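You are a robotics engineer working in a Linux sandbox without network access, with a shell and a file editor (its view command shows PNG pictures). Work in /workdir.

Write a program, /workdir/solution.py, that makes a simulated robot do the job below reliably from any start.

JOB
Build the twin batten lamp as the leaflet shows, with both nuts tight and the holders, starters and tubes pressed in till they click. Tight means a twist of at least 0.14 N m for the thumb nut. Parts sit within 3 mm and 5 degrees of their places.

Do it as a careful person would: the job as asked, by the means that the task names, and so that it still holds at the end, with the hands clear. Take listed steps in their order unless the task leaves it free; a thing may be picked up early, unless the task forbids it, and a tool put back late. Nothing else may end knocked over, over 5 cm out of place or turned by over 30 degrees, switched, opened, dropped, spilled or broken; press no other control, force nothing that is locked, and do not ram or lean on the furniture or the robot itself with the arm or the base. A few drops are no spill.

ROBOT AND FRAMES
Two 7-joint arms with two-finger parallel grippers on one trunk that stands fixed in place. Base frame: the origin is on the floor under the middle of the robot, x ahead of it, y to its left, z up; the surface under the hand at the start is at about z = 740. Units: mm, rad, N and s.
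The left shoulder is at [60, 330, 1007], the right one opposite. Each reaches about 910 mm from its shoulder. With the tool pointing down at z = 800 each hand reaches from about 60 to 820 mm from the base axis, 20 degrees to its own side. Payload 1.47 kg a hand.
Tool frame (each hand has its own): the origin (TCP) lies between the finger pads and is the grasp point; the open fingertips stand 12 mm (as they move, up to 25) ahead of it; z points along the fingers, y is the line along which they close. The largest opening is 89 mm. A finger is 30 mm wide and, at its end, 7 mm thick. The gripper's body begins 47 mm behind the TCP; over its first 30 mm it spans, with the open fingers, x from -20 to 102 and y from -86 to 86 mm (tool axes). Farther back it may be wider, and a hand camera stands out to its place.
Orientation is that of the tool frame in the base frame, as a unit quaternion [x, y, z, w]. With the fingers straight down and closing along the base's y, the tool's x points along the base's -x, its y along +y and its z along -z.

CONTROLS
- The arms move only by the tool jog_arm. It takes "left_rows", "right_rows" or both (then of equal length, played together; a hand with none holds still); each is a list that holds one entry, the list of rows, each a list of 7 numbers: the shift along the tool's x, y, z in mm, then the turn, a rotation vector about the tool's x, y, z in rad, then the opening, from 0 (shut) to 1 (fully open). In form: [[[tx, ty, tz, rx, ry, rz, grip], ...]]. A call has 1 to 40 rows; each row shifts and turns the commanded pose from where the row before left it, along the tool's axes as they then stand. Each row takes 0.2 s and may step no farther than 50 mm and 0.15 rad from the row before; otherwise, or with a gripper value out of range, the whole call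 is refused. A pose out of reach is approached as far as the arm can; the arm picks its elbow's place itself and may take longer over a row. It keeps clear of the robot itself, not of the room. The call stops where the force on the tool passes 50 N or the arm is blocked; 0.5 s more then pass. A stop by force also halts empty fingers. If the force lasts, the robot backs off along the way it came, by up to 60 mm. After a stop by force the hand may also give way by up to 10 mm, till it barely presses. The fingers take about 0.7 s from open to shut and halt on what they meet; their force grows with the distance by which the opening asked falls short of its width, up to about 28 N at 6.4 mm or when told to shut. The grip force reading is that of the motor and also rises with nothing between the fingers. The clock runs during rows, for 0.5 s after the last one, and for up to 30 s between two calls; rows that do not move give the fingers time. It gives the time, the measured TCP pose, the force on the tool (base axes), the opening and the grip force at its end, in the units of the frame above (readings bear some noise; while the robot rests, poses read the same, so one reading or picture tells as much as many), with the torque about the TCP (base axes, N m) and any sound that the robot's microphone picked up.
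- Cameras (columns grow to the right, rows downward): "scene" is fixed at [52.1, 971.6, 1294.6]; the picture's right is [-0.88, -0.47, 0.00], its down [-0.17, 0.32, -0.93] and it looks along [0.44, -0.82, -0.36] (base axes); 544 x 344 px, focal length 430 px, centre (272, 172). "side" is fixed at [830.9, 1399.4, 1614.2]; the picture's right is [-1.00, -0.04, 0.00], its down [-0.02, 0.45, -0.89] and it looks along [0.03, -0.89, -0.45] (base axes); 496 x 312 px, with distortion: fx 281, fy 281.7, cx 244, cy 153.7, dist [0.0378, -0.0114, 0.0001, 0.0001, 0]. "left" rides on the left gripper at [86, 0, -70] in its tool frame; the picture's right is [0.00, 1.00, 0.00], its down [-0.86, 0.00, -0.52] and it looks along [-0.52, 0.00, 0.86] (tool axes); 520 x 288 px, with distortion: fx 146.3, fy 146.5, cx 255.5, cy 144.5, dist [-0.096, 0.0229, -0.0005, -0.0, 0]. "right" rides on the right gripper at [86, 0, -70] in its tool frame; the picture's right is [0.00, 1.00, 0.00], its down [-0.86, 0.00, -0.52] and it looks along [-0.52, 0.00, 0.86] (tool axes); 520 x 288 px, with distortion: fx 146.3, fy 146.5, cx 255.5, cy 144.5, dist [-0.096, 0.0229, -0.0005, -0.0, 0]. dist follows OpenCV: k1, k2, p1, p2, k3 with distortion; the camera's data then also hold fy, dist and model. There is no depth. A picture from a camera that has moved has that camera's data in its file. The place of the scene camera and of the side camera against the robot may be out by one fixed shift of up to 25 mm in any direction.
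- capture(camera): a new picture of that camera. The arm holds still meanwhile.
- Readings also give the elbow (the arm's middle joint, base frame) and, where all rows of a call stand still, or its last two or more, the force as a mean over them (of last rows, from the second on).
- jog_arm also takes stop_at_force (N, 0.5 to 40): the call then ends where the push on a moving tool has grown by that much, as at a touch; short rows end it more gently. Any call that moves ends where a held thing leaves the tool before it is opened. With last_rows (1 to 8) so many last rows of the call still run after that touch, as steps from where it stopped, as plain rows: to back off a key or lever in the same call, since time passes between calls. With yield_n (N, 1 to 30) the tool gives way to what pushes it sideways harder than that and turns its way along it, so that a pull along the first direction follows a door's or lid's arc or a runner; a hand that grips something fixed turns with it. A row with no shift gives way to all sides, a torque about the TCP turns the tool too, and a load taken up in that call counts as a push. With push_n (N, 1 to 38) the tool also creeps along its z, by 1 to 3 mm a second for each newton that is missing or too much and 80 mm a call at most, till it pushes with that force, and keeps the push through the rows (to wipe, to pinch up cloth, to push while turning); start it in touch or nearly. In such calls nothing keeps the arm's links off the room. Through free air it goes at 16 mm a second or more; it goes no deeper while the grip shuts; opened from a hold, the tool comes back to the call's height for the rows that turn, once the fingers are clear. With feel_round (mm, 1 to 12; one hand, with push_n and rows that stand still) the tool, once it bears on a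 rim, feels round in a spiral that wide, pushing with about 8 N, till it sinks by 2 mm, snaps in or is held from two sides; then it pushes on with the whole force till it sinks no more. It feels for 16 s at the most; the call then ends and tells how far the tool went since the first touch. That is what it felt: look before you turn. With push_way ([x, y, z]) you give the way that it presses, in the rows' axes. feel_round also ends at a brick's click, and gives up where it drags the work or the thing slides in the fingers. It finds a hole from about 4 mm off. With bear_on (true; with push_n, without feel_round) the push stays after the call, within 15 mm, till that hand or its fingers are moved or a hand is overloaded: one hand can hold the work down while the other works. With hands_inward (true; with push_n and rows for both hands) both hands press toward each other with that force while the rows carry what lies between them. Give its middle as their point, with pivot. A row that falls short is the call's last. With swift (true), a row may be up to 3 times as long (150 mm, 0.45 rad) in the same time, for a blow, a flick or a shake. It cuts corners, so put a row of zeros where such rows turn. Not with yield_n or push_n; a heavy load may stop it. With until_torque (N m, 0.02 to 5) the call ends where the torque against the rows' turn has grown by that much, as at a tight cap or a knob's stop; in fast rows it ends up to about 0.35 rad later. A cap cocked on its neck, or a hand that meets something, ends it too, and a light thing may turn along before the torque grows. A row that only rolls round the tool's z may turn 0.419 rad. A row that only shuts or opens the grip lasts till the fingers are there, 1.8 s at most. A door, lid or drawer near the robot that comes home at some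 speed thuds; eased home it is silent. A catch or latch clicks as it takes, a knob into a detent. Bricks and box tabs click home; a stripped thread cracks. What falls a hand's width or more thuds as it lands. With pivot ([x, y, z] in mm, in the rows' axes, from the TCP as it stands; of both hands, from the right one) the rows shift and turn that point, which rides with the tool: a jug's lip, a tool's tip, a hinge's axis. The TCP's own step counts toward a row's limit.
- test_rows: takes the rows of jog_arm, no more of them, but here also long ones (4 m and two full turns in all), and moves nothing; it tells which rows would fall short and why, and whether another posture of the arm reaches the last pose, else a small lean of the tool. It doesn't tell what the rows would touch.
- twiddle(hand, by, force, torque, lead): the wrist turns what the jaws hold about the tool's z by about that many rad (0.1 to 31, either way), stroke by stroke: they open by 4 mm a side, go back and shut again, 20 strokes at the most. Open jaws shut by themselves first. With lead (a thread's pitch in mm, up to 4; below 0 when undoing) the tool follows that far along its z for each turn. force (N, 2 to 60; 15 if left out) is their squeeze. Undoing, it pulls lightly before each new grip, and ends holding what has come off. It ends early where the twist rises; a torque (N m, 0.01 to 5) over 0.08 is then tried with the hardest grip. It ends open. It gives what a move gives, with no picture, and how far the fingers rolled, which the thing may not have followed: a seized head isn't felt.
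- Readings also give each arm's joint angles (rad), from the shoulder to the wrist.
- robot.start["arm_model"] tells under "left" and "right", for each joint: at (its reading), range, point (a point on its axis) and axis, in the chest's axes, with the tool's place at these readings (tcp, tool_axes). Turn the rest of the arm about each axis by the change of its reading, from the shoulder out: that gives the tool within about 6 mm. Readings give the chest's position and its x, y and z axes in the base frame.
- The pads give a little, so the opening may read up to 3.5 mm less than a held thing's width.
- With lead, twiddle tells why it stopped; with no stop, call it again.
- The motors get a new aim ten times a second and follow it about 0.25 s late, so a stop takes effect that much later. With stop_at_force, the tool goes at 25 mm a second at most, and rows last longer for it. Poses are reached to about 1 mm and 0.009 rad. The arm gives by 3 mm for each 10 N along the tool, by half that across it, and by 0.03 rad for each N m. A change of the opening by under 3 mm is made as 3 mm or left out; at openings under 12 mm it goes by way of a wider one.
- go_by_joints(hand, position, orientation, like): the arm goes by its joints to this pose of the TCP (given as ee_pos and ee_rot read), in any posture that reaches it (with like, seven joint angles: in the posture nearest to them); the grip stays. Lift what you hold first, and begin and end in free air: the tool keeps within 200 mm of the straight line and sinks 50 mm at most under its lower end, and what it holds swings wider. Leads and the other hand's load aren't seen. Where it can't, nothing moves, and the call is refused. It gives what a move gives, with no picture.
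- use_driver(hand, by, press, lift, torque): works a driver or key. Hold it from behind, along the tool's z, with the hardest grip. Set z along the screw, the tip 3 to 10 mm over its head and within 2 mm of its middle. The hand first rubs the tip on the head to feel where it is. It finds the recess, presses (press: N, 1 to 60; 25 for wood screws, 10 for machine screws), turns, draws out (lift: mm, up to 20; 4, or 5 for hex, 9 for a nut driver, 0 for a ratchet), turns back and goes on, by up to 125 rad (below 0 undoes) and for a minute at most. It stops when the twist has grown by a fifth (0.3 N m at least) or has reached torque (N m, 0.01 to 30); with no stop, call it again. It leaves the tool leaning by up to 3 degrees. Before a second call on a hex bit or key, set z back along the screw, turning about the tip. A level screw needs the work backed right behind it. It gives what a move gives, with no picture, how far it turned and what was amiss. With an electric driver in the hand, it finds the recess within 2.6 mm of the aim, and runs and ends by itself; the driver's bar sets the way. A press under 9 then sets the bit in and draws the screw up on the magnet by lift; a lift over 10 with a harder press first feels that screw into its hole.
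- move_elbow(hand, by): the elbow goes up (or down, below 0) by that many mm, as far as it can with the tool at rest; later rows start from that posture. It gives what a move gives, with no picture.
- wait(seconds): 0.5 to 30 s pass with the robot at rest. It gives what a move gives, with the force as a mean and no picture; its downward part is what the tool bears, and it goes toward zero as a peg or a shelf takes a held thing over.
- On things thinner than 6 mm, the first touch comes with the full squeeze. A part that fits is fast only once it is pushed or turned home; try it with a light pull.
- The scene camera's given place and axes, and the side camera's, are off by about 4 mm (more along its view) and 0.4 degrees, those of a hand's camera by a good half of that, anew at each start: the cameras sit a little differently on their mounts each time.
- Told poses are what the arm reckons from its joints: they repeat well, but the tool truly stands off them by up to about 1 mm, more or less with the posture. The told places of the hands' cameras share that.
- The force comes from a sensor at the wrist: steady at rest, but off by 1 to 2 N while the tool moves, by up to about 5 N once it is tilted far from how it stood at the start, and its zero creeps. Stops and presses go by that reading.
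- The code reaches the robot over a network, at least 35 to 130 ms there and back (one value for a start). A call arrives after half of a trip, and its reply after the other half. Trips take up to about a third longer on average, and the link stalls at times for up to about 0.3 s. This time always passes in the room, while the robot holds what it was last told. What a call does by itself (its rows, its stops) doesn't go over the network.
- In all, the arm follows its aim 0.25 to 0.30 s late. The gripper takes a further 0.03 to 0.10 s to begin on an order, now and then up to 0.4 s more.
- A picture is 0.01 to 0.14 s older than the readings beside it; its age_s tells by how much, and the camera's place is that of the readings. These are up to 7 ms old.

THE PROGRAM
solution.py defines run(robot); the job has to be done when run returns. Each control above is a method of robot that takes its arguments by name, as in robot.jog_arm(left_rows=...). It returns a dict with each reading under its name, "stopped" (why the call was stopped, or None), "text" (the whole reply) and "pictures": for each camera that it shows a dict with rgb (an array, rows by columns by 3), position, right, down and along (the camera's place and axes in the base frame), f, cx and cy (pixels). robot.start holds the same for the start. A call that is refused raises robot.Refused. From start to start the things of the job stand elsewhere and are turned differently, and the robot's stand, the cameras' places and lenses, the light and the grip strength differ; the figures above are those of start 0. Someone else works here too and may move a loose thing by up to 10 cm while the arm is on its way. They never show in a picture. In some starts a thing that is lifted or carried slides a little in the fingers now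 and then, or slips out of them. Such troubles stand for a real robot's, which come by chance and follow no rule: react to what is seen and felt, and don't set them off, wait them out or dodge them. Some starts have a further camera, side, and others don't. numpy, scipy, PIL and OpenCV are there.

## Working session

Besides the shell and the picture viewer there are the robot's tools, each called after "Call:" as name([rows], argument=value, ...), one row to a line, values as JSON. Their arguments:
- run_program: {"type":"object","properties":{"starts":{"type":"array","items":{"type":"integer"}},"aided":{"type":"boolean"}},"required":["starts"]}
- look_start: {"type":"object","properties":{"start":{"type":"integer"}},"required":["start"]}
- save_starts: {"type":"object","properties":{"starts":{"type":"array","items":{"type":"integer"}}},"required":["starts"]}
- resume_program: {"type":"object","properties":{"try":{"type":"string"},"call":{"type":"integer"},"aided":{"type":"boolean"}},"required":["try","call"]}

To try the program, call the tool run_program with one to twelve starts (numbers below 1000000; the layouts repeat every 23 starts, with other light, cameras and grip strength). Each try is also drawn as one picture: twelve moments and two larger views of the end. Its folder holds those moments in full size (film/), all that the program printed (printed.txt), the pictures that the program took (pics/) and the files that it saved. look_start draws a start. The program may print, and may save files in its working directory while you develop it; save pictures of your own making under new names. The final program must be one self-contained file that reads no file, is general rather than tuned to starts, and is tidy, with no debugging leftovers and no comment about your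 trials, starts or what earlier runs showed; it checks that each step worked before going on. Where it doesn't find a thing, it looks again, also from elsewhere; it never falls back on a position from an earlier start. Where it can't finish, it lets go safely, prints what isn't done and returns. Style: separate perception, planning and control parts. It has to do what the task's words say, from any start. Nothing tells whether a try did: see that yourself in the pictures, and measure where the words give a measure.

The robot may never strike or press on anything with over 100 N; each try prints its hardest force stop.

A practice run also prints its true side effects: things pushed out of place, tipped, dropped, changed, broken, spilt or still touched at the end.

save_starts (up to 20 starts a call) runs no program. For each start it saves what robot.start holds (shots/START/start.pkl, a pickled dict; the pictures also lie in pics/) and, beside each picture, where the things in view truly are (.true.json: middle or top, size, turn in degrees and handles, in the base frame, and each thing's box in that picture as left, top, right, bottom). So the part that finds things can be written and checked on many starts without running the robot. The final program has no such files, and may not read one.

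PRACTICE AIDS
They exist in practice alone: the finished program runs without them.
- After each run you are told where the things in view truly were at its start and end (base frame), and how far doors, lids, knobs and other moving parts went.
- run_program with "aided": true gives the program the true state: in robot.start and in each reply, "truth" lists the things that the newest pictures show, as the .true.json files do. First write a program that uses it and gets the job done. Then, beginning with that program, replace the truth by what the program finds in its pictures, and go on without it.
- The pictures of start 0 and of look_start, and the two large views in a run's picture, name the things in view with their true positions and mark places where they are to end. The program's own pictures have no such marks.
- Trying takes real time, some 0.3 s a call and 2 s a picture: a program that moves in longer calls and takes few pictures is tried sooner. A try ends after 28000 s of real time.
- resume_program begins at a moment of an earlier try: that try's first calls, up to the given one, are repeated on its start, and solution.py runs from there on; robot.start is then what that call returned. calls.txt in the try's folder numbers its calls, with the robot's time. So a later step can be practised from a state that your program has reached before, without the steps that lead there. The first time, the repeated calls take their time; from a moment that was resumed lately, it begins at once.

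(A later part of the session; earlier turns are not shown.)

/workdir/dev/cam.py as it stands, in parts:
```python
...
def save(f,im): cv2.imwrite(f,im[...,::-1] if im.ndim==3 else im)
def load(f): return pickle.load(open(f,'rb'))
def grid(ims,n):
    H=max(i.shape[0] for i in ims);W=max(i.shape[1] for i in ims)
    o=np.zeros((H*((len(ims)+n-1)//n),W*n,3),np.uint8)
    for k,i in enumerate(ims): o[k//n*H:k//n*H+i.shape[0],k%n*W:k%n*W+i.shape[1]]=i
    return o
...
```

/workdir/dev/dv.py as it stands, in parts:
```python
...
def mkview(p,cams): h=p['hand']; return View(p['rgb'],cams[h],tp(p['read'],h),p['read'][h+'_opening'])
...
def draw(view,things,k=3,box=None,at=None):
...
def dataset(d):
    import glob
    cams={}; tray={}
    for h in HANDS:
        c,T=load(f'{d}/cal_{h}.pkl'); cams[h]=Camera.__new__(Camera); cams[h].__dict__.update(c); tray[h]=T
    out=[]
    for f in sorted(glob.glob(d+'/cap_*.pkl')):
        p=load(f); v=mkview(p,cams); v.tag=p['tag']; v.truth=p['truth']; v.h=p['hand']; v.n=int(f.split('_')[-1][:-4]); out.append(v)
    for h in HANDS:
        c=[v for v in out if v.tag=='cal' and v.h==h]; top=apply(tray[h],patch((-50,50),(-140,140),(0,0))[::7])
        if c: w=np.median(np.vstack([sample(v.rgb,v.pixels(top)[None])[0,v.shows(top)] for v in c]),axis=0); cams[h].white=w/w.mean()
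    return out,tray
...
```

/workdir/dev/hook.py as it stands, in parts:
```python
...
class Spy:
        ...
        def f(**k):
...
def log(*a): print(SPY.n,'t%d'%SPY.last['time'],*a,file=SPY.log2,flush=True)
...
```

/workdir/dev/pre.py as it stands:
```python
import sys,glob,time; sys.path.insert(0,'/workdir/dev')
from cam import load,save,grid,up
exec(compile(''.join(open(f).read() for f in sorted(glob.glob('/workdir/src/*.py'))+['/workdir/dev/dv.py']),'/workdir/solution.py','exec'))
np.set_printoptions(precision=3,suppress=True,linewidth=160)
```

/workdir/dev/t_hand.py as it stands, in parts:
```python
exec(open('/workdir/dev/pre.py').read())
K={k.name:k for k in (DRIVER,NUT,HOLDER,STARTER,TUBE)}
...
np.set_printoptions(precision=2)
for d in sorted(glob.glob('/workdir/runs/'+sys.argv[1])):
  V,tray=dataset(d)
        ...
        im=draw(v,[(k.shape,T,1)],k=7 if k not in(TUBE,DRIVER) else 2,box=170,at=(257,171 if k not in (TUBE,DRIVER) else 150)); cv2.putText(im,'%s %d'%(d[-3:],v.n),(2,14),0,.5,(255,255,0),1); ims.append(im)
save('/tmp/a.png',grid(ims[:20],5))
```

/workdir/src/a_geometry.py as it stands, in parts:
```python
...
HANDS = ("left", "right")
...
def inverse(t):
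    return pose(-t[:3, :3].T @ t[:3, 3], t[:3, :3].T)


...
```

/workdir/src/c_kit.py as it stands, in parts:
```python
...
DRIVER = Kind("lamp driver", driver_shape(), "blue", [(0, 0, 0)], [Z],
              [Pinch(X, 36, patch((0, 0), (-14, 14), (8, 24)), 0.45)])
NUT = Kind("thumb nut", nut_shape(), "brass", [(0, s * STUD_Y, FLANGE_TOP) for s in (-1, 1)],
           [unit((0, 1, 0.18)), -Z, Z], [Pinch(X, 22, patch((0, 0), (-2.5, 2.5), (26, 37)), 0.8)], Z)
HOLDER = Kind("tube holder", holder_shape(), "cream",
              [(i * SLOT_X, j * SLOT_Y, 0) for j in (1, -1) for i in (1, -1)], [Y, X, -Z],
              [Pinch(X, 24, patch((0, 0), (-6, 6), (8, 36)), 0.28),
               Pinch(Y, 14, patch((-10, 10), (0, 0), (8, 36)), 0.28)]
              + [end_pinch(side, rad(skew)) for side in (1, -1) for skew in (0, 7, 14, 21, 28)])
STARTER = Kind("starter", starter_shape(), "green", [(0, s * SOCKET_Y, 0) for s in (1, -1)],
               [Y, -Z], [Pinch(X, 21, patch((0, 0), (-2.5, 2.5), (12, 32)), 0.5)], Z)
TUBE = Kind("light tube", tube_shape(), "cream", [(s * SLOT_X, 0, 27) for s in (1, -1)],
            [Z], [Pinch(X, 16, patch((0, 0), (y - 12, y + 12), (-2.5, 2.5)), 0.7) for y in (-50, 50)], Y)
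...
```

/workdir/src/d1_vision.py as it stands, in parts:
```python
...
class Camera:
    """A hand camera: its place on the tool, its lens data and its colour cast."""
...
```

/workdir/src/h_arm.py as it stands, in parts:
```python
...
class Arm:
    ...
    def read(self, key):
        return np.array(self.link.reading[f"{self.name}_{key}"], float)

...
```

```bash
cd /workdir && grep -v "seen with" runs/014_start9/log.txt | awk '/== starter/{f=1} f' | cut -c1-150 | head -64
```

```text
422 t929 == starter right (0, 112.0, 0) 21 39 [ 735.21 -305.38  764.92]
426 t936 pre 0.53 [-0.44 -0.48  0.01]
434 t947 gauge 0.82 [ 0.06 -0.26  0.02 -1.99 -0.6  -4.04]
437 t951 tray 0.97 [-0.13  0.48 -0.15  0.  ]
439 t956 touch [0 7 0] [0.31 6.93 8.64]
442 t961 touch [0. 0. 0.] [ 0.36 -0.11  5.34]
450 t971 pressed False [0.38 1.29 4.25]
455 t975 check 0.56 [0.32 0.01 2.02] ([596.0, 122.0, 783.0], -88.0, 0)
460 t985 tray 0.96 [ 0.14  0.3  -0.41 -0.  ]
472 t1003 pressed home False [0.38 0.04 1.97]
476 t1006 check 0.62 [0.59 0.2  1.41] ([596.0, 122.0, 783.0], -89.0, 0)
476 t1006 SETBACK the starter is not fast
501 t1041 check 0.0 [0. 0. 0.] ([596.0, 122.0, 783.0], -89.0, 0)
505 t1048 tray 0.97 [-0.13 -0.16 -0.23 -0.  ]
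513 t1061 pressed home True [0.05 0.1  0.89]
517 t1063 check 0.6 [ 0.7  -0.04  0.41] ([596.0, 122.0, 781.0], -89.0, 0)
522 t1072 == starter right (0, -112.0, 0) 21 39 [ 596.15 -364.88  765.14]
525 t1079 pre 0.7 [-0.29 -1.03  0.  ]
532 t1092 gauge 0.85 [ 0.23 -0.22  0.22 -0.18 -1.03 -0.13]
535 t1096 tray 0.98 [ 0.97  0.27 -0.44  0.  ]
537 t1100 touch [0 7 0] [0.15 7.64 9.33]
540 t1105 touch [0. 0. 0.] [-0.27  0.56  1.88]
544 t1111 pressed True [-0.19 -0.04 -0.32]
549 t1115 check 0.56 [0.01 0.49 0.72] ([596.0, -102.0, 781.0], -91.0, 0)
557 t1129 == light tube left (-46.0, 0, 27) 16 34 [718.35   8.27 769.4 ]
560 t1136 pre 0.85 [ 0.35  0.98 -0.04]
565 t1143 gauge 0.84 [ 0.26 -0.22 -0.01 -0.53 -0.05 -0.15]
568 t1146 tray 0.97 [ 0.65  0.24 -0.23 -0.  ]
570 t1153 touch [0. 0. 0.] [ 0.27 -0.77 -0.07]
577 t1162 pressed False [ 0.17 -0.78  0.37]
582 t1166 check 0.65 [ 0.93  0.08 -3.16] ([550.0, 10.0, 795.0], -90.0, 3)
585 t1169 tray 0.94 [ 0.84  0.43 -0.23 -0.  ]
596 t1185 pressed home False [ 0.66 -0.31  0.39]
600 t1190 tray 0.95 [ 1.13  0.35 -0.05 -0.  ]
610 t1206 pressed home False [ 0.52  0.5  -0.09]
614 t1210 tray 0.96 [ 1.76  0.27 -0.17 -0.  ]
626 t1228 pressed home False [ 0.94 -1.08  0.13]
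630 t1231 check 0.67 [ 1.43  0.41 -0.41] ([550.0, 9.0, 795.0], -90.0, 3)
630 t1231 SETBACK the light tube is not fast
652 t1258 check 0.58 [ 1.63 -0.16 -4.62] ([550.0, 9.0, 795.0], -90.0, 3)
655 t1262 tray 0.96 [ 1.4  -1.06 -0.17 -0.  ]
666 t1278 pressed home False [ 1.7  -0.33  0.33]
670 t1282 tray 0.94 [ 1.21 -0.67  0.07 -0.  ]
681 t1299 pressed home False [ 0.35 -0.48 -0.11]
685 t1303 tray 0.93 [ 1.99 -1.17 -0.3  -0.  ]
697 t1320 pressed home False [ 1.01 -1.07  0.47]
701 t1323 check 0.8 [ 2.65 -0.16  1.18] ([551.0, 9.0, 795.0], -90.0, 3)
701 t1323 SETBACK the light tube is not fast
721 t1349 check 0.68 [ 2.51  0.3  -7.46] ([551.0, 9.0, 795.0], -90.0, 3)
724 t1354 tray 0.93 [ 1.94 -1.64 -0.35  0.  ]
735 t1371 pressed home False [ 0.56 -0.55  0.51]
739 t1376 tray 0.91 [ 1.54 -1.16 -0.08 -0.  ]
749 t1391 pressed home False [0.79 0.03 0.04]
753 t1395 tray 0.92 [ 2.35 -1.16 -0.27 -0.  ]
765 t1413 pressed home False [ 0.55 -0.67  0.33]
769 t1416 check 0.75 [ 2.67 -0.24  0.18] ([551.0, 9.0, 795.0], -90.0, 3)
769 t1416 SETBACK the light tube is not fast
789 t1442 check 0.62 [ 2.75  0.27 -3.72] ([551.0, 9.0, 795.0], -90.0, 3)
792 t1447 tray 0.95 [ 2.19 -1.58 -0.19  0.  ]
802 t1463 pressed home False [0.61 0.09 0.25]
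806 t1468 tray 0.93 [ 1.99 -1.55 -0.05 -0.  ]
816 t1485 pressed home False [ 0.47 -0.03  0.11]
820 t1490 tray 0.94 [ 2.51 -1.26 -0.02 -0.  ]
832 t1507 pressed home False [ 1.51 -1.25  0.09]
```

```bash
cd /workdir && awk '$1>=568 && $1<=597' runs/014_start9/spy.txt | cut -c1-200; echo; awk '$1>=442 && $1<=451 || $1>=462 && $1<=472 || $1>=506 && $1<=513' runs/014_start9/spy.txt | cut -c1-130; echo;  awk '$1>=634 && $1<=643' runs/014_start0/spy.txt | cut -c1-130; grep -h -o "heard: [a-z, ]*" runs/014*/spy.txt | sort | uniq -c
```

```text
568 capture left
569 jog_ l 1147.7 rt1662 [546.2, 63.8, 841.0] F [-0.1, -0.1, -0.6] w 16.0  
570 jog_ l 1153.8 rt1671 [545.7, 63.2, 814.5] F [2.0, -1.3, -0.1] w 16.0 {'stop_at_force': 4.0} ['heard: snap', "stopped in row 27 (left hand): the force on the tool changed by as much as was asked; t
571 jog_ l 1155.2 rt1674 [545.7, 63.3, 814.4] F [-0.1, 0.5, 6.4] w 16.0  
572 jog_ l 1156.4 rt1677 [545.7, 63.3, 814.4] F [-3.6, 2.6, 13.3] w 16.0  
573 jog_ l 1157.7 rt1681 [545.7, 63.4, 814.2] F [-7.4, 4.9, 20.0] w 16.0  
574 jog_ l 1159.0 rt1684 [545.8, 63.5, 814.1] F [-11.0, 7.4, 26.7] w 16.0  
575 jog_ l 1160.1 rt1687 [545.8, 63.5, 814.0] F [-13.6, 8.9, 31.7] w 16.0  
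576 jog_ l 1161.0 rt1689 [545.8, 63.5, 814.0] F [-14.7, 9.6, 33.7] w 16.0  
577 jog_ l 1162.6 rt1694 [545.8, 63.5, 814.1] F [1.0, 0.8, 3.0] w 16.0  
578 jog_ l 1163.7 rt1695 [544.4, 63.0, 812.3] F [0.0, 0.0, -0.2] w 24.7  
579 jog_ l 1165.2 rt1696 [544.2, 63.1, 867.3] F [-0.1, 0.1, -0.6] w 24.7  
580 capture left
581 jog_ l 1166.4 rt1698 [574.3, 63.7, 893.8] F [0.3, -0.1, -0.1] w 24.7  
582 capture left
583 jog_ l 1168.1 rt1700 [574.2, 63.4, 894.2] F [-0.1, 0.1, -0.2] w 0.0  
584 go_b l 1169.5 rt1701 [549.3, 9.9, 867.9] F [0.2, 0.1, -0.4] w 0.0 {'dq': 0.04, 'q': [0.539, 0.483, 0.049, 1.682, -0.031, 0.983, 1.909]} 
585 capture left
586 jog_ l 1171.5 rt1703 [549.5, 10.6, 838.8] F [-0.2, 0.3, -0.9] w 0.0 {'stop_at_force': 4.0} 
587 jog_ l 1174.8 rt1707 [549.5, 10.7, 827.6] F [-0.3, 0.3, 0.4] w 0.0 {'stop_at_force': 4.0} ["stopped in row 13 (left hand): the force on the tool changed by as much as was asked; the commanded pose
588 jog_ l 1176.1 rt1710 [549.6, 10.7, 827.5] F [-3.3, 2.4, 6.7] w 0.0  
589 jog_ l 1177.3 rt1713 [549.6, 10.7, 827.5] F [-6.5, 4.6, 13.4] w 0.0  
590 jog_ l 1178.6 rt1717 [549.6, 10.6, 827.4] F [-9.8, 6.8, 19.9] w 0.0  
591 jog_ l 1179.9 rt1720 [549.7, 10.6, 827.4] F [-12.3, 8.4, 24.9] w 0.0  
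592 jog_ l 1181.3 rt1724 [549.7, 10.6, 827.4] F [-15.6, 10.8, 31.6] w 0.0  
593 jog_ l 1182.6 rt1728 [549.7, 10.5, 827.3] F [-19.0, 13.0, 38.3] w 0.0  
594 jog_ l 1183.7 rt1731 [549.8, 10.5, 827.3] F [-20.6, 14.2, 41.7] w 0.0  
595 jog_ l 1184.6 rt1733 [550.5, 10.4, 827.6] F [-2.8, 1.4, 5.6] w 0.0  ['stops so far: 1, the hardest at 52 N', 'stopped in row 1 (left hand): the force on the tool passed its limit at 52 N (the read
596 jog_ l 1185.5 rt1735 [550.6, 10.3, 827.6] F [-2.1, 1.1, 3.4] w 0.0  ['stops so far: 1, the hardest at 52 N']
597 jog_ l 1186.8 rt1737 [550.8, 9.7, 871.5] F [-0.3, 0.1, -0.3] w 0.0  ['stops so far: 1, the hardest at 52 N']

442 jog_ r 961.1 rt1397 [599.3, 102.3, 805.6] F [-0.7, 1.3, 0.3] w 20.9 {'stop_at_force': 4.0} ["stopped in row 10 (right hand): t
443 jog_ r 962.5 rt1400 [599.4, 102.4, 805.5] F [-0.3, 2.0, 5.4] w 20.9  
444 jog_ r 963.8 rt1404 [599.4, 102.6, 805.3] F [-3.0, -0.2, 11.2] w 20.9  
445 jog_ r 965.0 rt1407 [599.1, 103.1, 805.0] F [-5.2, -2.1, 17.1] w 20.9  
446 jog_ r 966.3 rt1411 [599.1, 103.3, 804.8] F [-7.4, -3.8, 22.1] w 20.9  
447 jog_ r 967.6 rt1414 [599.3, 103.6, 804.6] F [-10.0, -5.7, 28.2] w 20.9  
448 jog_ r 968.7 rt1418 [599.5, 104.0, 804.4] F [-9.7, -4.9, 29.9] w 20.9  
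449 jog_ r 969.8 rt1421 [599.6, 104.1, 804.2] F [-12.8, -6.6, 34.2] w 20.9  
450 jog_ r 971.7 rt1427 [599.2, 104.0, 804.7] F [1.0, 4.3, 2.9] w 20.9  
451 jog_ r 973.2 rt1429 [599.1, 104.0, 804.6] F [-0.3, 0.8, 0.0] w 30.0  
462 jog_ l 990.3 rt1447 [595.6, 122.2, 828.2] F [-0.5, 0.3, 0.6] w 0.0 {'stop_at_force': 4.0} ["stopped in row 13 (left hand): the
463 jog_ l 991.5 rt1451 [595.9, 122.3, 828.0] F [-1.3, 0.2, 5.8] w 0.0  
464 jog_ l 992.8 rt1454 [596.5, 122.3, 827.8] F [-3.6, 1.6, 12.2] w 0.0  
465 jog_ l 994.1 rt1457 [598.1, 122.2, 827.6] F [-3.8, 2.0, 16.1] w 0.0  
466 jog_ l 995.4 rt1460 [599.1, 121.9, 827.7] F [-4.9, 2.7, 21.6] w 0.0  
467 jog_ l 996.7 rt1464 [599.3, 121.6, 827.7] F [-7.6, 4.2, 28.4] w 0.0  
468 jog_ l 998.0 rt1467 [599.5, 121.6, 827.6] F [-10.6, 4.6, 34.7] w 0.0  
469 jog_ l 999.3 rt1470 [599.9, 121.5, 827.5] F [-13.8, 6.3, 41.5] w 0.0  
470 jog_ l 1000.2 rt1472 [600.1, 121.5, 827.5] F [-13.1, 6.4, 42.7] w 0.0  
471 jog_ l 1001.0 rt1474 [600.1, 121.4, 827.5] F [-13.9, 6.7, 44.3] w 0.0  
472 jog_ l 1003.3 rt1479 [595.9, 122.4, 828.0] F [-0.4, -0.6, 2.2] w 0.0  
506 jog_ l 1050.1 rt1524 [595.4, 122.3, 838.0] F [-0.1, 0.2, -0.3] w 0.0 {'stop_at_force': 4.0} 
507 jog_ l 1053.1 rt1527 [595.6, 121.7, 828.2] F [-0.3, 0.1, 0.4] w 0.0 {'stop_at_force': 4.0} ["stopped in row 12 (left hand): th
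508 jog_ l 1054.4 rt1530 [595.9, 121.5, 828.0] F [-0.8, 0.8, 5.9] w 0.0  
509 jog_ l 1055.7 rt1533 [596.7, 121.5, 827.8] F [-3.4, 1.2, 12.0] w 0.0  
510 jog_ l 1057.0 rt1536 [597.1, 121.4, 827.7] F [-4.6, 2.0, 16.3] w 0.0  
511 jog_ l 1058.3 rt1539 [598.6, 121.9, 827.3] F [-5.7, 3.3, 21.8] w 0.0  
512 jog_ l 1059.5 rt1542 [597.9, 121.7, 826.6] F [-9.3, 5.3, 27.7] w 0.0  ['heard: snap']
513 jog_ l 1061.2 rt1547 [595.4, 122.0, 827.1] F [0.8, -0.8, 1.9] w 0.0  

634 jog_ l 1229.3 rt1808 [550.5, -31.6, 802.3] F [-1.1, -0.2, 0.2] w 20.9 {'stop_at_force': 4.0} ["stopped in row 12 (left hand): 
635 jog_ l 1230.6 rt1811 [550.6, -31.6, 802.1] F [-1.9, 0.0, 6.5] w 20.9  
636 jog_ l 1231.9 rt1815 [550.6, -31.7, 802.0] F [-4.5, 2.4, 14.0] w 20.9  
637 jog_ l 1233.2 rt1818 [550.6, -31.7, 801.9] F [-6.9, 4.8, 21.4] w 20.9  
638 jog_ l 1234.6 rt1823 [550.8, -32.7, 801.0] F [-8.2, 4.3, 30.1] w 21.2  
639 jog_ l 1235.6 rt1827 [550.7, -33.2, 800.6] F [-7.5, 5.9, 28.8] w 21.2  
640 jog_ l 1236.7 rt1830 [550.3, -33.5, 800.3] F [-7.7, 5.1, 30.9] w 21.2  ['heard: snap']
641 jog_ l 1238.4 rt1835 [549.8, -32.9, 800.3] F [-0.5, -3.8, 1.6] w 21.2  ['heard: pop']
642 jog_ l 1239.4 rt1837 [550.2, -31.7, 799.4] F [-0.8, -0.4, -0.5] w 29.9  ['heard: snap']
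643 jog_ l 1240.9 rt1838 [550.0, -31.1, 854.3] F [-1.0, -0.3, -0.9] w 29.9  
      1 heard: pop
     32 heard: snap
```

```bash
cd /workdir && cat > dev/caps.py <<'EOF'
# usage: caps.py run n1,n2,.. [k] [box] [cols]
exec(open('/workdir/dev/pre.py').read())
K={k.name:k for k in (DRIVER,NUT,HOLDER,STARTER,TUBE)}
ims=[]; k=int(sys.argv[2]); box=int(sys.argv[3]); cols=int(sys.argv[4])
for spec in sys.argv[1].split():
  r,ns=spec.split(':'); d=glob.glob('/workdir/runs/'+r.replace('s','_start'))[0]; cams={}
  for h in HANDS:
    c,T=load(f'{d}/cal_{h}.pkl'); cams[h]=Camera.__new__(Camera); cams[h].__dict__.update(c)
  have=sorted(int(f.split('_')[-1][:-4]) for f in glob.glob(d+'/cap_*.pkl'))
  for n in ns.split(','):
    n=min(have,key=lambda m:abs(m-int(n))); p=load(f'{d}/cap_{n:04d}.pkl'); v=mkview(p,cams); t=p['tag']; th=[]
    if isinstance(t,tuple): th=[(K[t[1]].shape,t[2] if t[0] in('pre','check') else v.tool@inverse(t[2]),t[0]!='pre')]
    im=draw(v,th,k=k,box=box or None,at=(257,168)); cv2.putText(im,'%s %d %s'%(r,n,t[0] if th else t),(2,14),0,.5,(255,255,0),1); ims.append(im)
save('/tmp/a.png',grid(ims,cols))
EOF
OMP_NUM_THREADS=1 python dev/caps.py "014s0:476,482,485,532,535,626,629,644" 4 170 4; python - <<'EOF'
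import pickle
for n in (482,485,532,535,626,629,644):
    p=pickle.load(open(f'/workdir/runs/014_start0/cap_{n:04d}.pkl','rb')); print(n,[(t['centre'],t['yaw'],t['tilt']) for t in p['truth'] if t['name'] in('starter','batten tray') and t['centre'][1]<100])
EOF
```

```text
482 [([586.0, -50.0, 840.0], -64.0, 0), ([546.0, 60.0, 767.0], -90.0, 0)]
485 [([545.0, -52.0, 798.0], -65.0, 0), ([546.0, 60.0, 767.0], -90.0, 0)]
532 [([585.0, -50.0, 842.0], -65.0, 0), ([546.0, 60.0, 767.0], -90.0, 0)]
535 [([545.0, -52.0, 799.0], -66.0, 0), ([546.0, 60.0, 767.0], -90.0, 0)]
626 [([586.0, -40.0, 843.0], 89.0, 2), ([546.0, 60.0, 767.0], -90.0, 0)]
629 [([544.0, -52.0, 801.0], 89.0, 0), ([546.0, 60.0, 767.0], -90.0, 0)]
644 [([546.0, -52.0, 781.0], 90.0, 0), ([546.0, 60.0, 767.0], -90.0, 0)]
```

View /tmp/a.png

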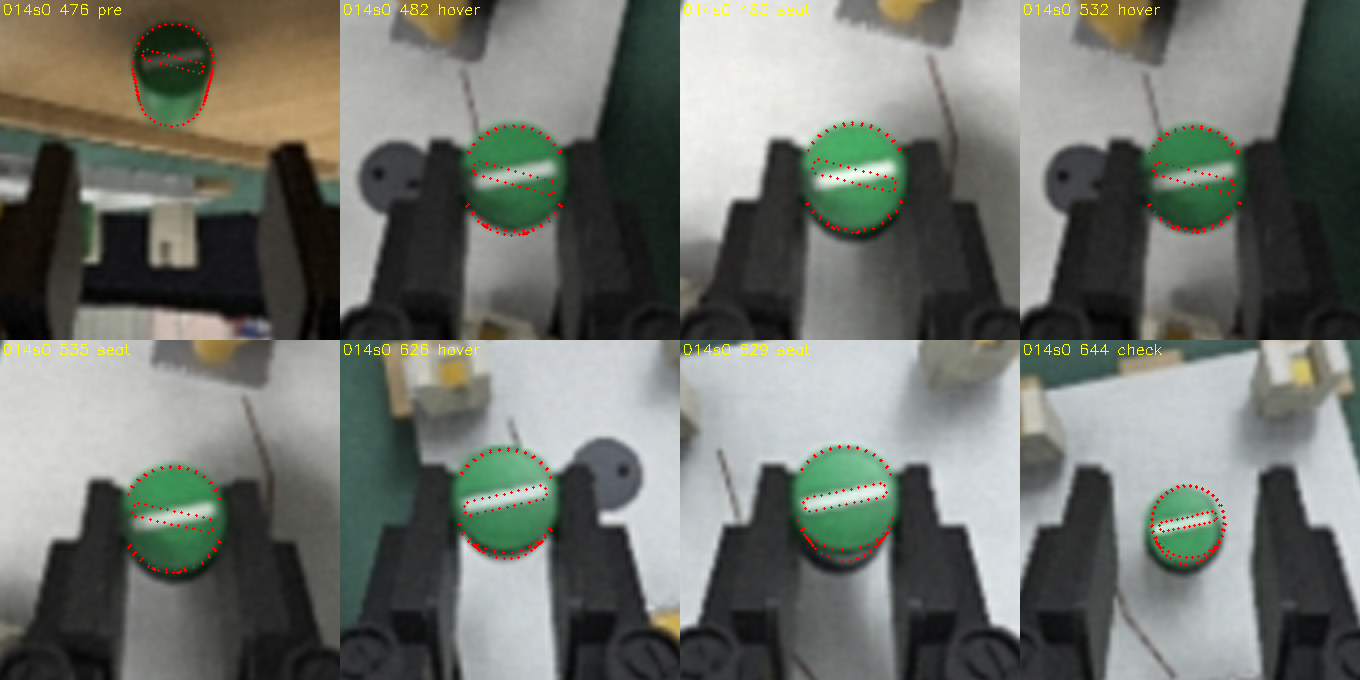

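```bash
cd /workdir && cat > dev/sm.py <<'EOF'
import sys,glob,re
num=lambda s:[float(x) for x in re.findall(r'-?\d+\.?\d*',s)]
flt=sys.argv[2].split(',') if len(sys.argv)>2 else None
for d in sorted(glob.glob('/workdir/runs/'+sys.argv[1]+'_*')):
    out=[]; cur=''
    for l in open(d+'/log.txt'):
        w=l.split()
        if len(w)<3 or not w[0].isdigit(): out.append(l.rstrip()); continue
        k=w[2]; r=l.split(None,3)[3].strip() if len(w)>3 else ''; v=num(r)
        if k=='==':
            out.append(cur); m=re.match(r'(.*) (left|right) (None|\(.*?\)) (\d+) (\d+)',r); cur='%s %s %s %s'%(w[0],m[1].split()[-1][:4],m[2][0],'relay' if m[3]=='None' else '')
        elif k=='pre': cur+=' p%.2f'%v[0]
        elif k=='gauge': cur+=' g%.2f(%.1f,%.0f,%.0f)'%(v[0],(v[1]**2+v[2]**2)**.5,(v[4]**2+v[5]**2)**.5,v[6]); nt=0
        elif k=='touch':
            nt+=1
            if abs(v[0])+abs(v[1])>6: cur+=' ref%.1f'%v[5]
            elif nt<8: cur+=' (%.1f %.1f|%.1f)'%tuple(v[3:6])
            else: cur+=' %.1f'%v[5]
        elif k=='coax': cur+='>(%.1f %.1f|%.1f)'%tuple(v[:3])
        elif k=='pressed': cur+=(' H' if 'home' in r else ' P')+('+' if 'True' in r else '-')+'%.1f'%v[2]
        elif k=='force': cur+=' F%.0f/%.0f'%tuple(v[:2])
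        elif k=='twiddle': cur+=' tw%.1f'%v[0]
        elif k=='check': cur+=' c%.2f'%v[0]
        elif k=='laid': cur+=' laid%.1f'%v[0]
        elif k=='tray':
            if v[0]<.85: cur+=' tray%.2f'%v[0]
        elif 'seen with' in l: pass
        else: cur+=' !%s:%s %s'%(w[0],k[:5],r[-48:])
    out.append(cur); print('#',d.split('/')[-1])
    for o in out:
        if o and (not flt or any(f in o for f in flt)): print(o)
EOF
python dev/sm.py 014 nut,hold,star,driv | grep -v relay | sed -n '12,60p' | cut -c1-330
```

```text
# 014_start4
90 driv r  p0.87 g0.78(0.4,0,-0) (0.3 0.1|0.7) P+0.7 c0.77
115 nut l  p0.91 g0.84(1.1,2,-0) ref1.5 (-0.3 0.9|8.2) (-0.9 1.0|4.6) P-4.6 c0.84 tw18.9 tw15.7 tw3.6 tw0.0 c0.90
159 nut l  p0.66 laid-0.1 !172:SETBA a pose is out of the left arm's reach
219 nut l  p0.68 laid-0.1 !232:SETBA a pose is out of the left arm's reach
271 nut l  p0.54 laid-0.2 !285:SETBA a pose is out of the left arm's reach
324 nut l  p0.52 g0.83(6.3,12,-1) ref6.7 (1.1 1.1|-7.6) (-0.0 1.9|-7.5) (0.3 -0.1|-5.9) (0.8 0.9|-7.5) (-0.9 1.9|-5.6) (1.5 -1.2|-7.2) -7.4 1.5 -7.6 -7.5 -6.6 -7.5 1.6 -7.5 g0.60(0.7,1,0) ref-7.5 (1.6 1.8|0.4) (1.8 2.3|0.0) (2.2 0.3|1.2) (1.8 1.7|-0.0) (0.8 2.4|1.6) (-0.0 -3.4|9.0) 8.8 8.8 0.1 8.6 8.9 0.0 8.4 -0.2 laid4.9 !438:S
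472 nut l  p0.62 laid-0.3 !485:SETBA a pose is out of the left arm's reach
516 nut l  p0.61 g0.93(0.2,0,-1) ref1.3 (0.3 -0.7|4.8) P-4.8 c0.79 tw19.0 tw17.9 tw0.0 c0.87
558 hold r  p0.76 g0.82(0.4,1,-0) ref8.9 (0.3 0.2|6.8) P+-0.0 c0.61
613 hold l  p0.61 g0.76(0.5,1,2) ref9.4 (0.3 0.2|7.6) P+-0.2 c0.63
646 hold r  p0.72 g0.85(0.2,0,-1) ref9.1 (-0.1 0.2|6.0) P+-0.1 c0.50
682 hold l  p0.51 g0.78(0.6,1,2) ref10.8 (0.1 -0.3|7.7) P+0.1 c0.51
716 star r  p0.25 !720:SETBA the starter is not where it was
756 star r  p0.24 !762:SETBA the starter is not where it was
798 star r  !799:SETBA the right arm has no clear path
847 star r  p0.51 g0.64(1.4,0,-2) ref9.6 (0.9 -0.2|7.7) (-0.6 0.7|7.4) (0.7 -1.3|8.0) (1.9 1.1|8.0) (-1.2 0.0|7.8) (2.3 -1.0|7.8) 1.7 P+0.1 c0.58 !896:SETBA the fingers can get at no starter
941 star l  p0.64 g0.84(0.3,2,1) ref11.4 (0.2 0.4|1.4) P+-0.1 c0.72
# 014_start7
86 driv l  p0.80 g0.78(1.4,2,-0) (0.9 0.1|2.2) P+2.2 c0.74
109 nut l  p0.86 g0.90(0.7,1,0) ref1.5 (-0.4 0.6|4.5) P-4.5 c0.78 tw18.9 tw18.9 tw0.3 c0.91
149 nut l  p0.83 g0.90(1.1,1,-1) ref1.1 (0.8 -0.2|8.9) (0.4 1.0|8.7) (1.4 -0.9|8.8) (2.0 1.5|9.1) (0.1 -0.5|4.5) P-4.5 c0.86 tw18.9 tw18.9 tw0.8 tw0.0 c0.91
201 hold l  p0.70 g0.82(0.4,0,0) ref8.7 (-0.0 -0.2|7.1) P+0.4 c0.71
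234 hold r  p0.67 g0.64(0.2,1,-0) ref13.4 (0.1 0.2|6.6) P+-0.1 c0.56
269 hold l  p0.83 g0.73(0.4,0,1) ref9.2 (0.7 -0.8|8.2) (0.3 -0.6|7.5) P+-0.3 c0.60
360 hold r  p0.69 g0.67(0.9,2,-1) ref11.4 (0.2 0.2|7.2) P+0.1 c0.48
419 star l  p0.64 g0.77(0.2,1,2) ref8.2 (0.2 -0.2|1.9) P+0.7 c0.70
473 star l  p0.54 g0.68(6.9,11,0) ref8.9 (-0.3 0.7|8.4) (-1.5 1.4|8.5) (-0.1 -0.8|8.2) (0.7 2.1|8.2) (-2.5 0.6|8.3) (1.5 -0.6|8.4) 8.2 8.3 8.2 8.2 8.3 8.1 8.2 8.2 g0.73(0.1,0,-0) ref8.7 (-0.6 0.4|7.9) (-1.8 0.8|7.9) (-0.5 -1.1|7.9) (0.2 1.6|7.8) (-2.4 0.2|7.9) (1.2 -0.8|7.9) 7.8 7.8 7.9 8.0 7.9 7.6 8.0 7.8 laid8.0 !590:SETBA the
625 star l  p0.53 g0.83(0.3,1,1) ref8.2 (0.3 -0.5|1.5) P+0.5 c0.67
# 014_start9
87 driv l  p0.79 g0.88(0.4,0,-0) (0.3 -0.4|0.4) P+0.4 c0.84
110 nut l  p0.81 g0.92(0.3,1,-0) ref1.7 (0.1 -0.4|9.0) (0.3 1.2|8.5) (0.3 -2.0|8.7) (1.4 1.3|8.8) (-1.0 -0.2|8.8) (1.7 -1.4|8.7) 4.6 P-4.6 c0.84 tw18.9 tw15.7 tw3.8 tw0.0 c0.93
169 nut l  p0.88 g0.93(0.4,2,-0) ref1.2 (0.9 0.7|8.8) (0.2 0.4|8.9) (1.3 -0.9|8.9) (2.0 1.3|8.8) (-1.1 -0.1|8.3) (2.7 -1.1|8.9) 8.9 7.8 8.9 8.9 9.0 8.8 4.5 P-4.5 c0.76 tw18.9 tw18.1 tw0.0 c0.83
250 hold r  p0.67 g0.69(0.3,0,1) ref9.4 (0.2 -0.5|7.2) P+-0.1 c0.73
287 hold r  p0.75 g0.79(0.9,1,-1) ref8.3 (-0.1 -0.1|6.8) P+0.1 c0.50
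337 hold l  p0.68 g0.86(0.4,0,-1) ref9.4 (1.0 -0.4|7.2) P+-0.1 c0.56
388 hold r  p0.68 g0.74(0.4,1,1) ref10.8 (1.0 0.4|7.0) P+0.1 c0.61
422 star r  p0.53 g0.82(0.3,2,-4) ref8.6 (0.4 -0.1|5.3) P-4.2 c0.56 H-2.0 c0.62 !476:SETBA the starter is not fast c0.00 H+0.9 c0.60
522 star r  p0.70 g0.85(0.3,1,-0) ref9.3 (-0.3 0.6|1.9) P+-0.3 c0.56
```

```bash
cd /workdir && OMP_NUM_THREADS=1 python dev/caps.py "014s4:163,328,335,338,720,762,852,858 014s7:477,483,486,533 014s9:178,181,230 014s7:94" 4 170 4; python - <<'EOF'
import pickle,glob
def tr(r,ns,name):
  d='/workdir/runs/'+r; have=sorted(int(f.split('_')[-1][:-4]) for f in glob.glob(d+'/cap_*.pkl'))
  for n in ns:
    n=min(have,key=lambda m:abs(m-n)); p=pickle.load(open(f'{d}/cap_{n:04d}.pkl','rb')); print(n,[(t['centre'],t['yaw'],t['tilt']) for t in p['truth'] if t['name']==name])
tr('014_start4',(328,335,338),'thumb nut'); tr('014_start7',(477,483,486,533),'starter')
EOF
awk '$1>=159 && $1<=172' runs/014_start4/spy.txt | cut -c1-170
```

```text
328 [([595.0, 14.0, 790.0], 92.0, 0), ([665.0, 373.0, 763.0], 95.0, 81)]
336 [([595.0, 14.0, 790.0], 92.0, 0), ([597.0, -92.0, 810.0], -123.0, 16)]
336 [([595.0, 14.0, 790.0], 92.0, 0), ([597.0, -92.0, 810.0], -123.0, 16)]
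479 [([405.0, 61.0, 750.0], 0.0, 90)]
485 [([633.0, 161.0, 841.0], -109.0, 2)]
485 [([633.0, 161.0, 841.0], -109.0, 2)]
535 [([634.0, 165.0, 841.0], -110.0, 14)]
159 capture left
160 jog_ l 392.7 rt528 [594.7, 346.2, 815.7] F [-0.4, 1.0, 0.1] w 40.5  
161 go_b l 396.1 rt531 [633.2, 358.1, 828.7] F [0.3, 0.8, -0.3] w 40.5 {'dq': 0.01, 'q': [0.126, 0.361, -0.171, 2.147, -0.463, 0.284, -2.25]} 
162 capture left
163 jog_ l 398.8 rt533 [648.4, 368.3, 787.2] F [0.4, 0.7, 0.2] w 40.5 {'stop_at_force': 6} 
164 jog_ l 400.1 rt535 [648.4, 368.4, 786.9] F [0.6, 0.6, 0.2] w 20.4  
165 jog_ l 401.4 rt537 [647.8, 367.4, 837.0] F [0.2, 0.7, -0.4] w 20.4  
166 jog_ l 402.3 rt538 [648.0, 367.6, 837.0] F [0.0, 0.8, -0.4] w 20.4  
167 jog_ l 403.4 rt540 [647.9, 367.9, 867.4] F [0.1, 0.8, 0.0] w 20.4  
168 go_b l 404.4 rt541 [649.9, 367.2, 832.4] F [0.0, 1.1, -0.6] w 20.4 {'dq': 0.03, 'q': [0.063, 0.394, -0.119, 2.079, -0.447, 0.318, -2.285]} 
169 jog_ l 406.7 rt545 [650.0, 368.2, 796.2] F [0.3, 0.5, 0.1] w 20.4 {'stop_at_force': 4.0} 
170 jog_ l 409.5 rt550 [650.0, 367.5, 786.8] F [0.3, 1.0, 0.3] w 20.4 {'stop_at_force': 4.0} ["stopped in row 10 (left hand): the force on the tool changed by as much as 
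171 jog_ l 410.6 rt551 [650.0, 367.5, 786.7] F [0.4, 0.9, -0.1] w 29.7  
172 jog_ l 412.1 rt553 [649.6, 366.9, 841.7] F [0.1, 0.6, -0.1] w 29.7  
```

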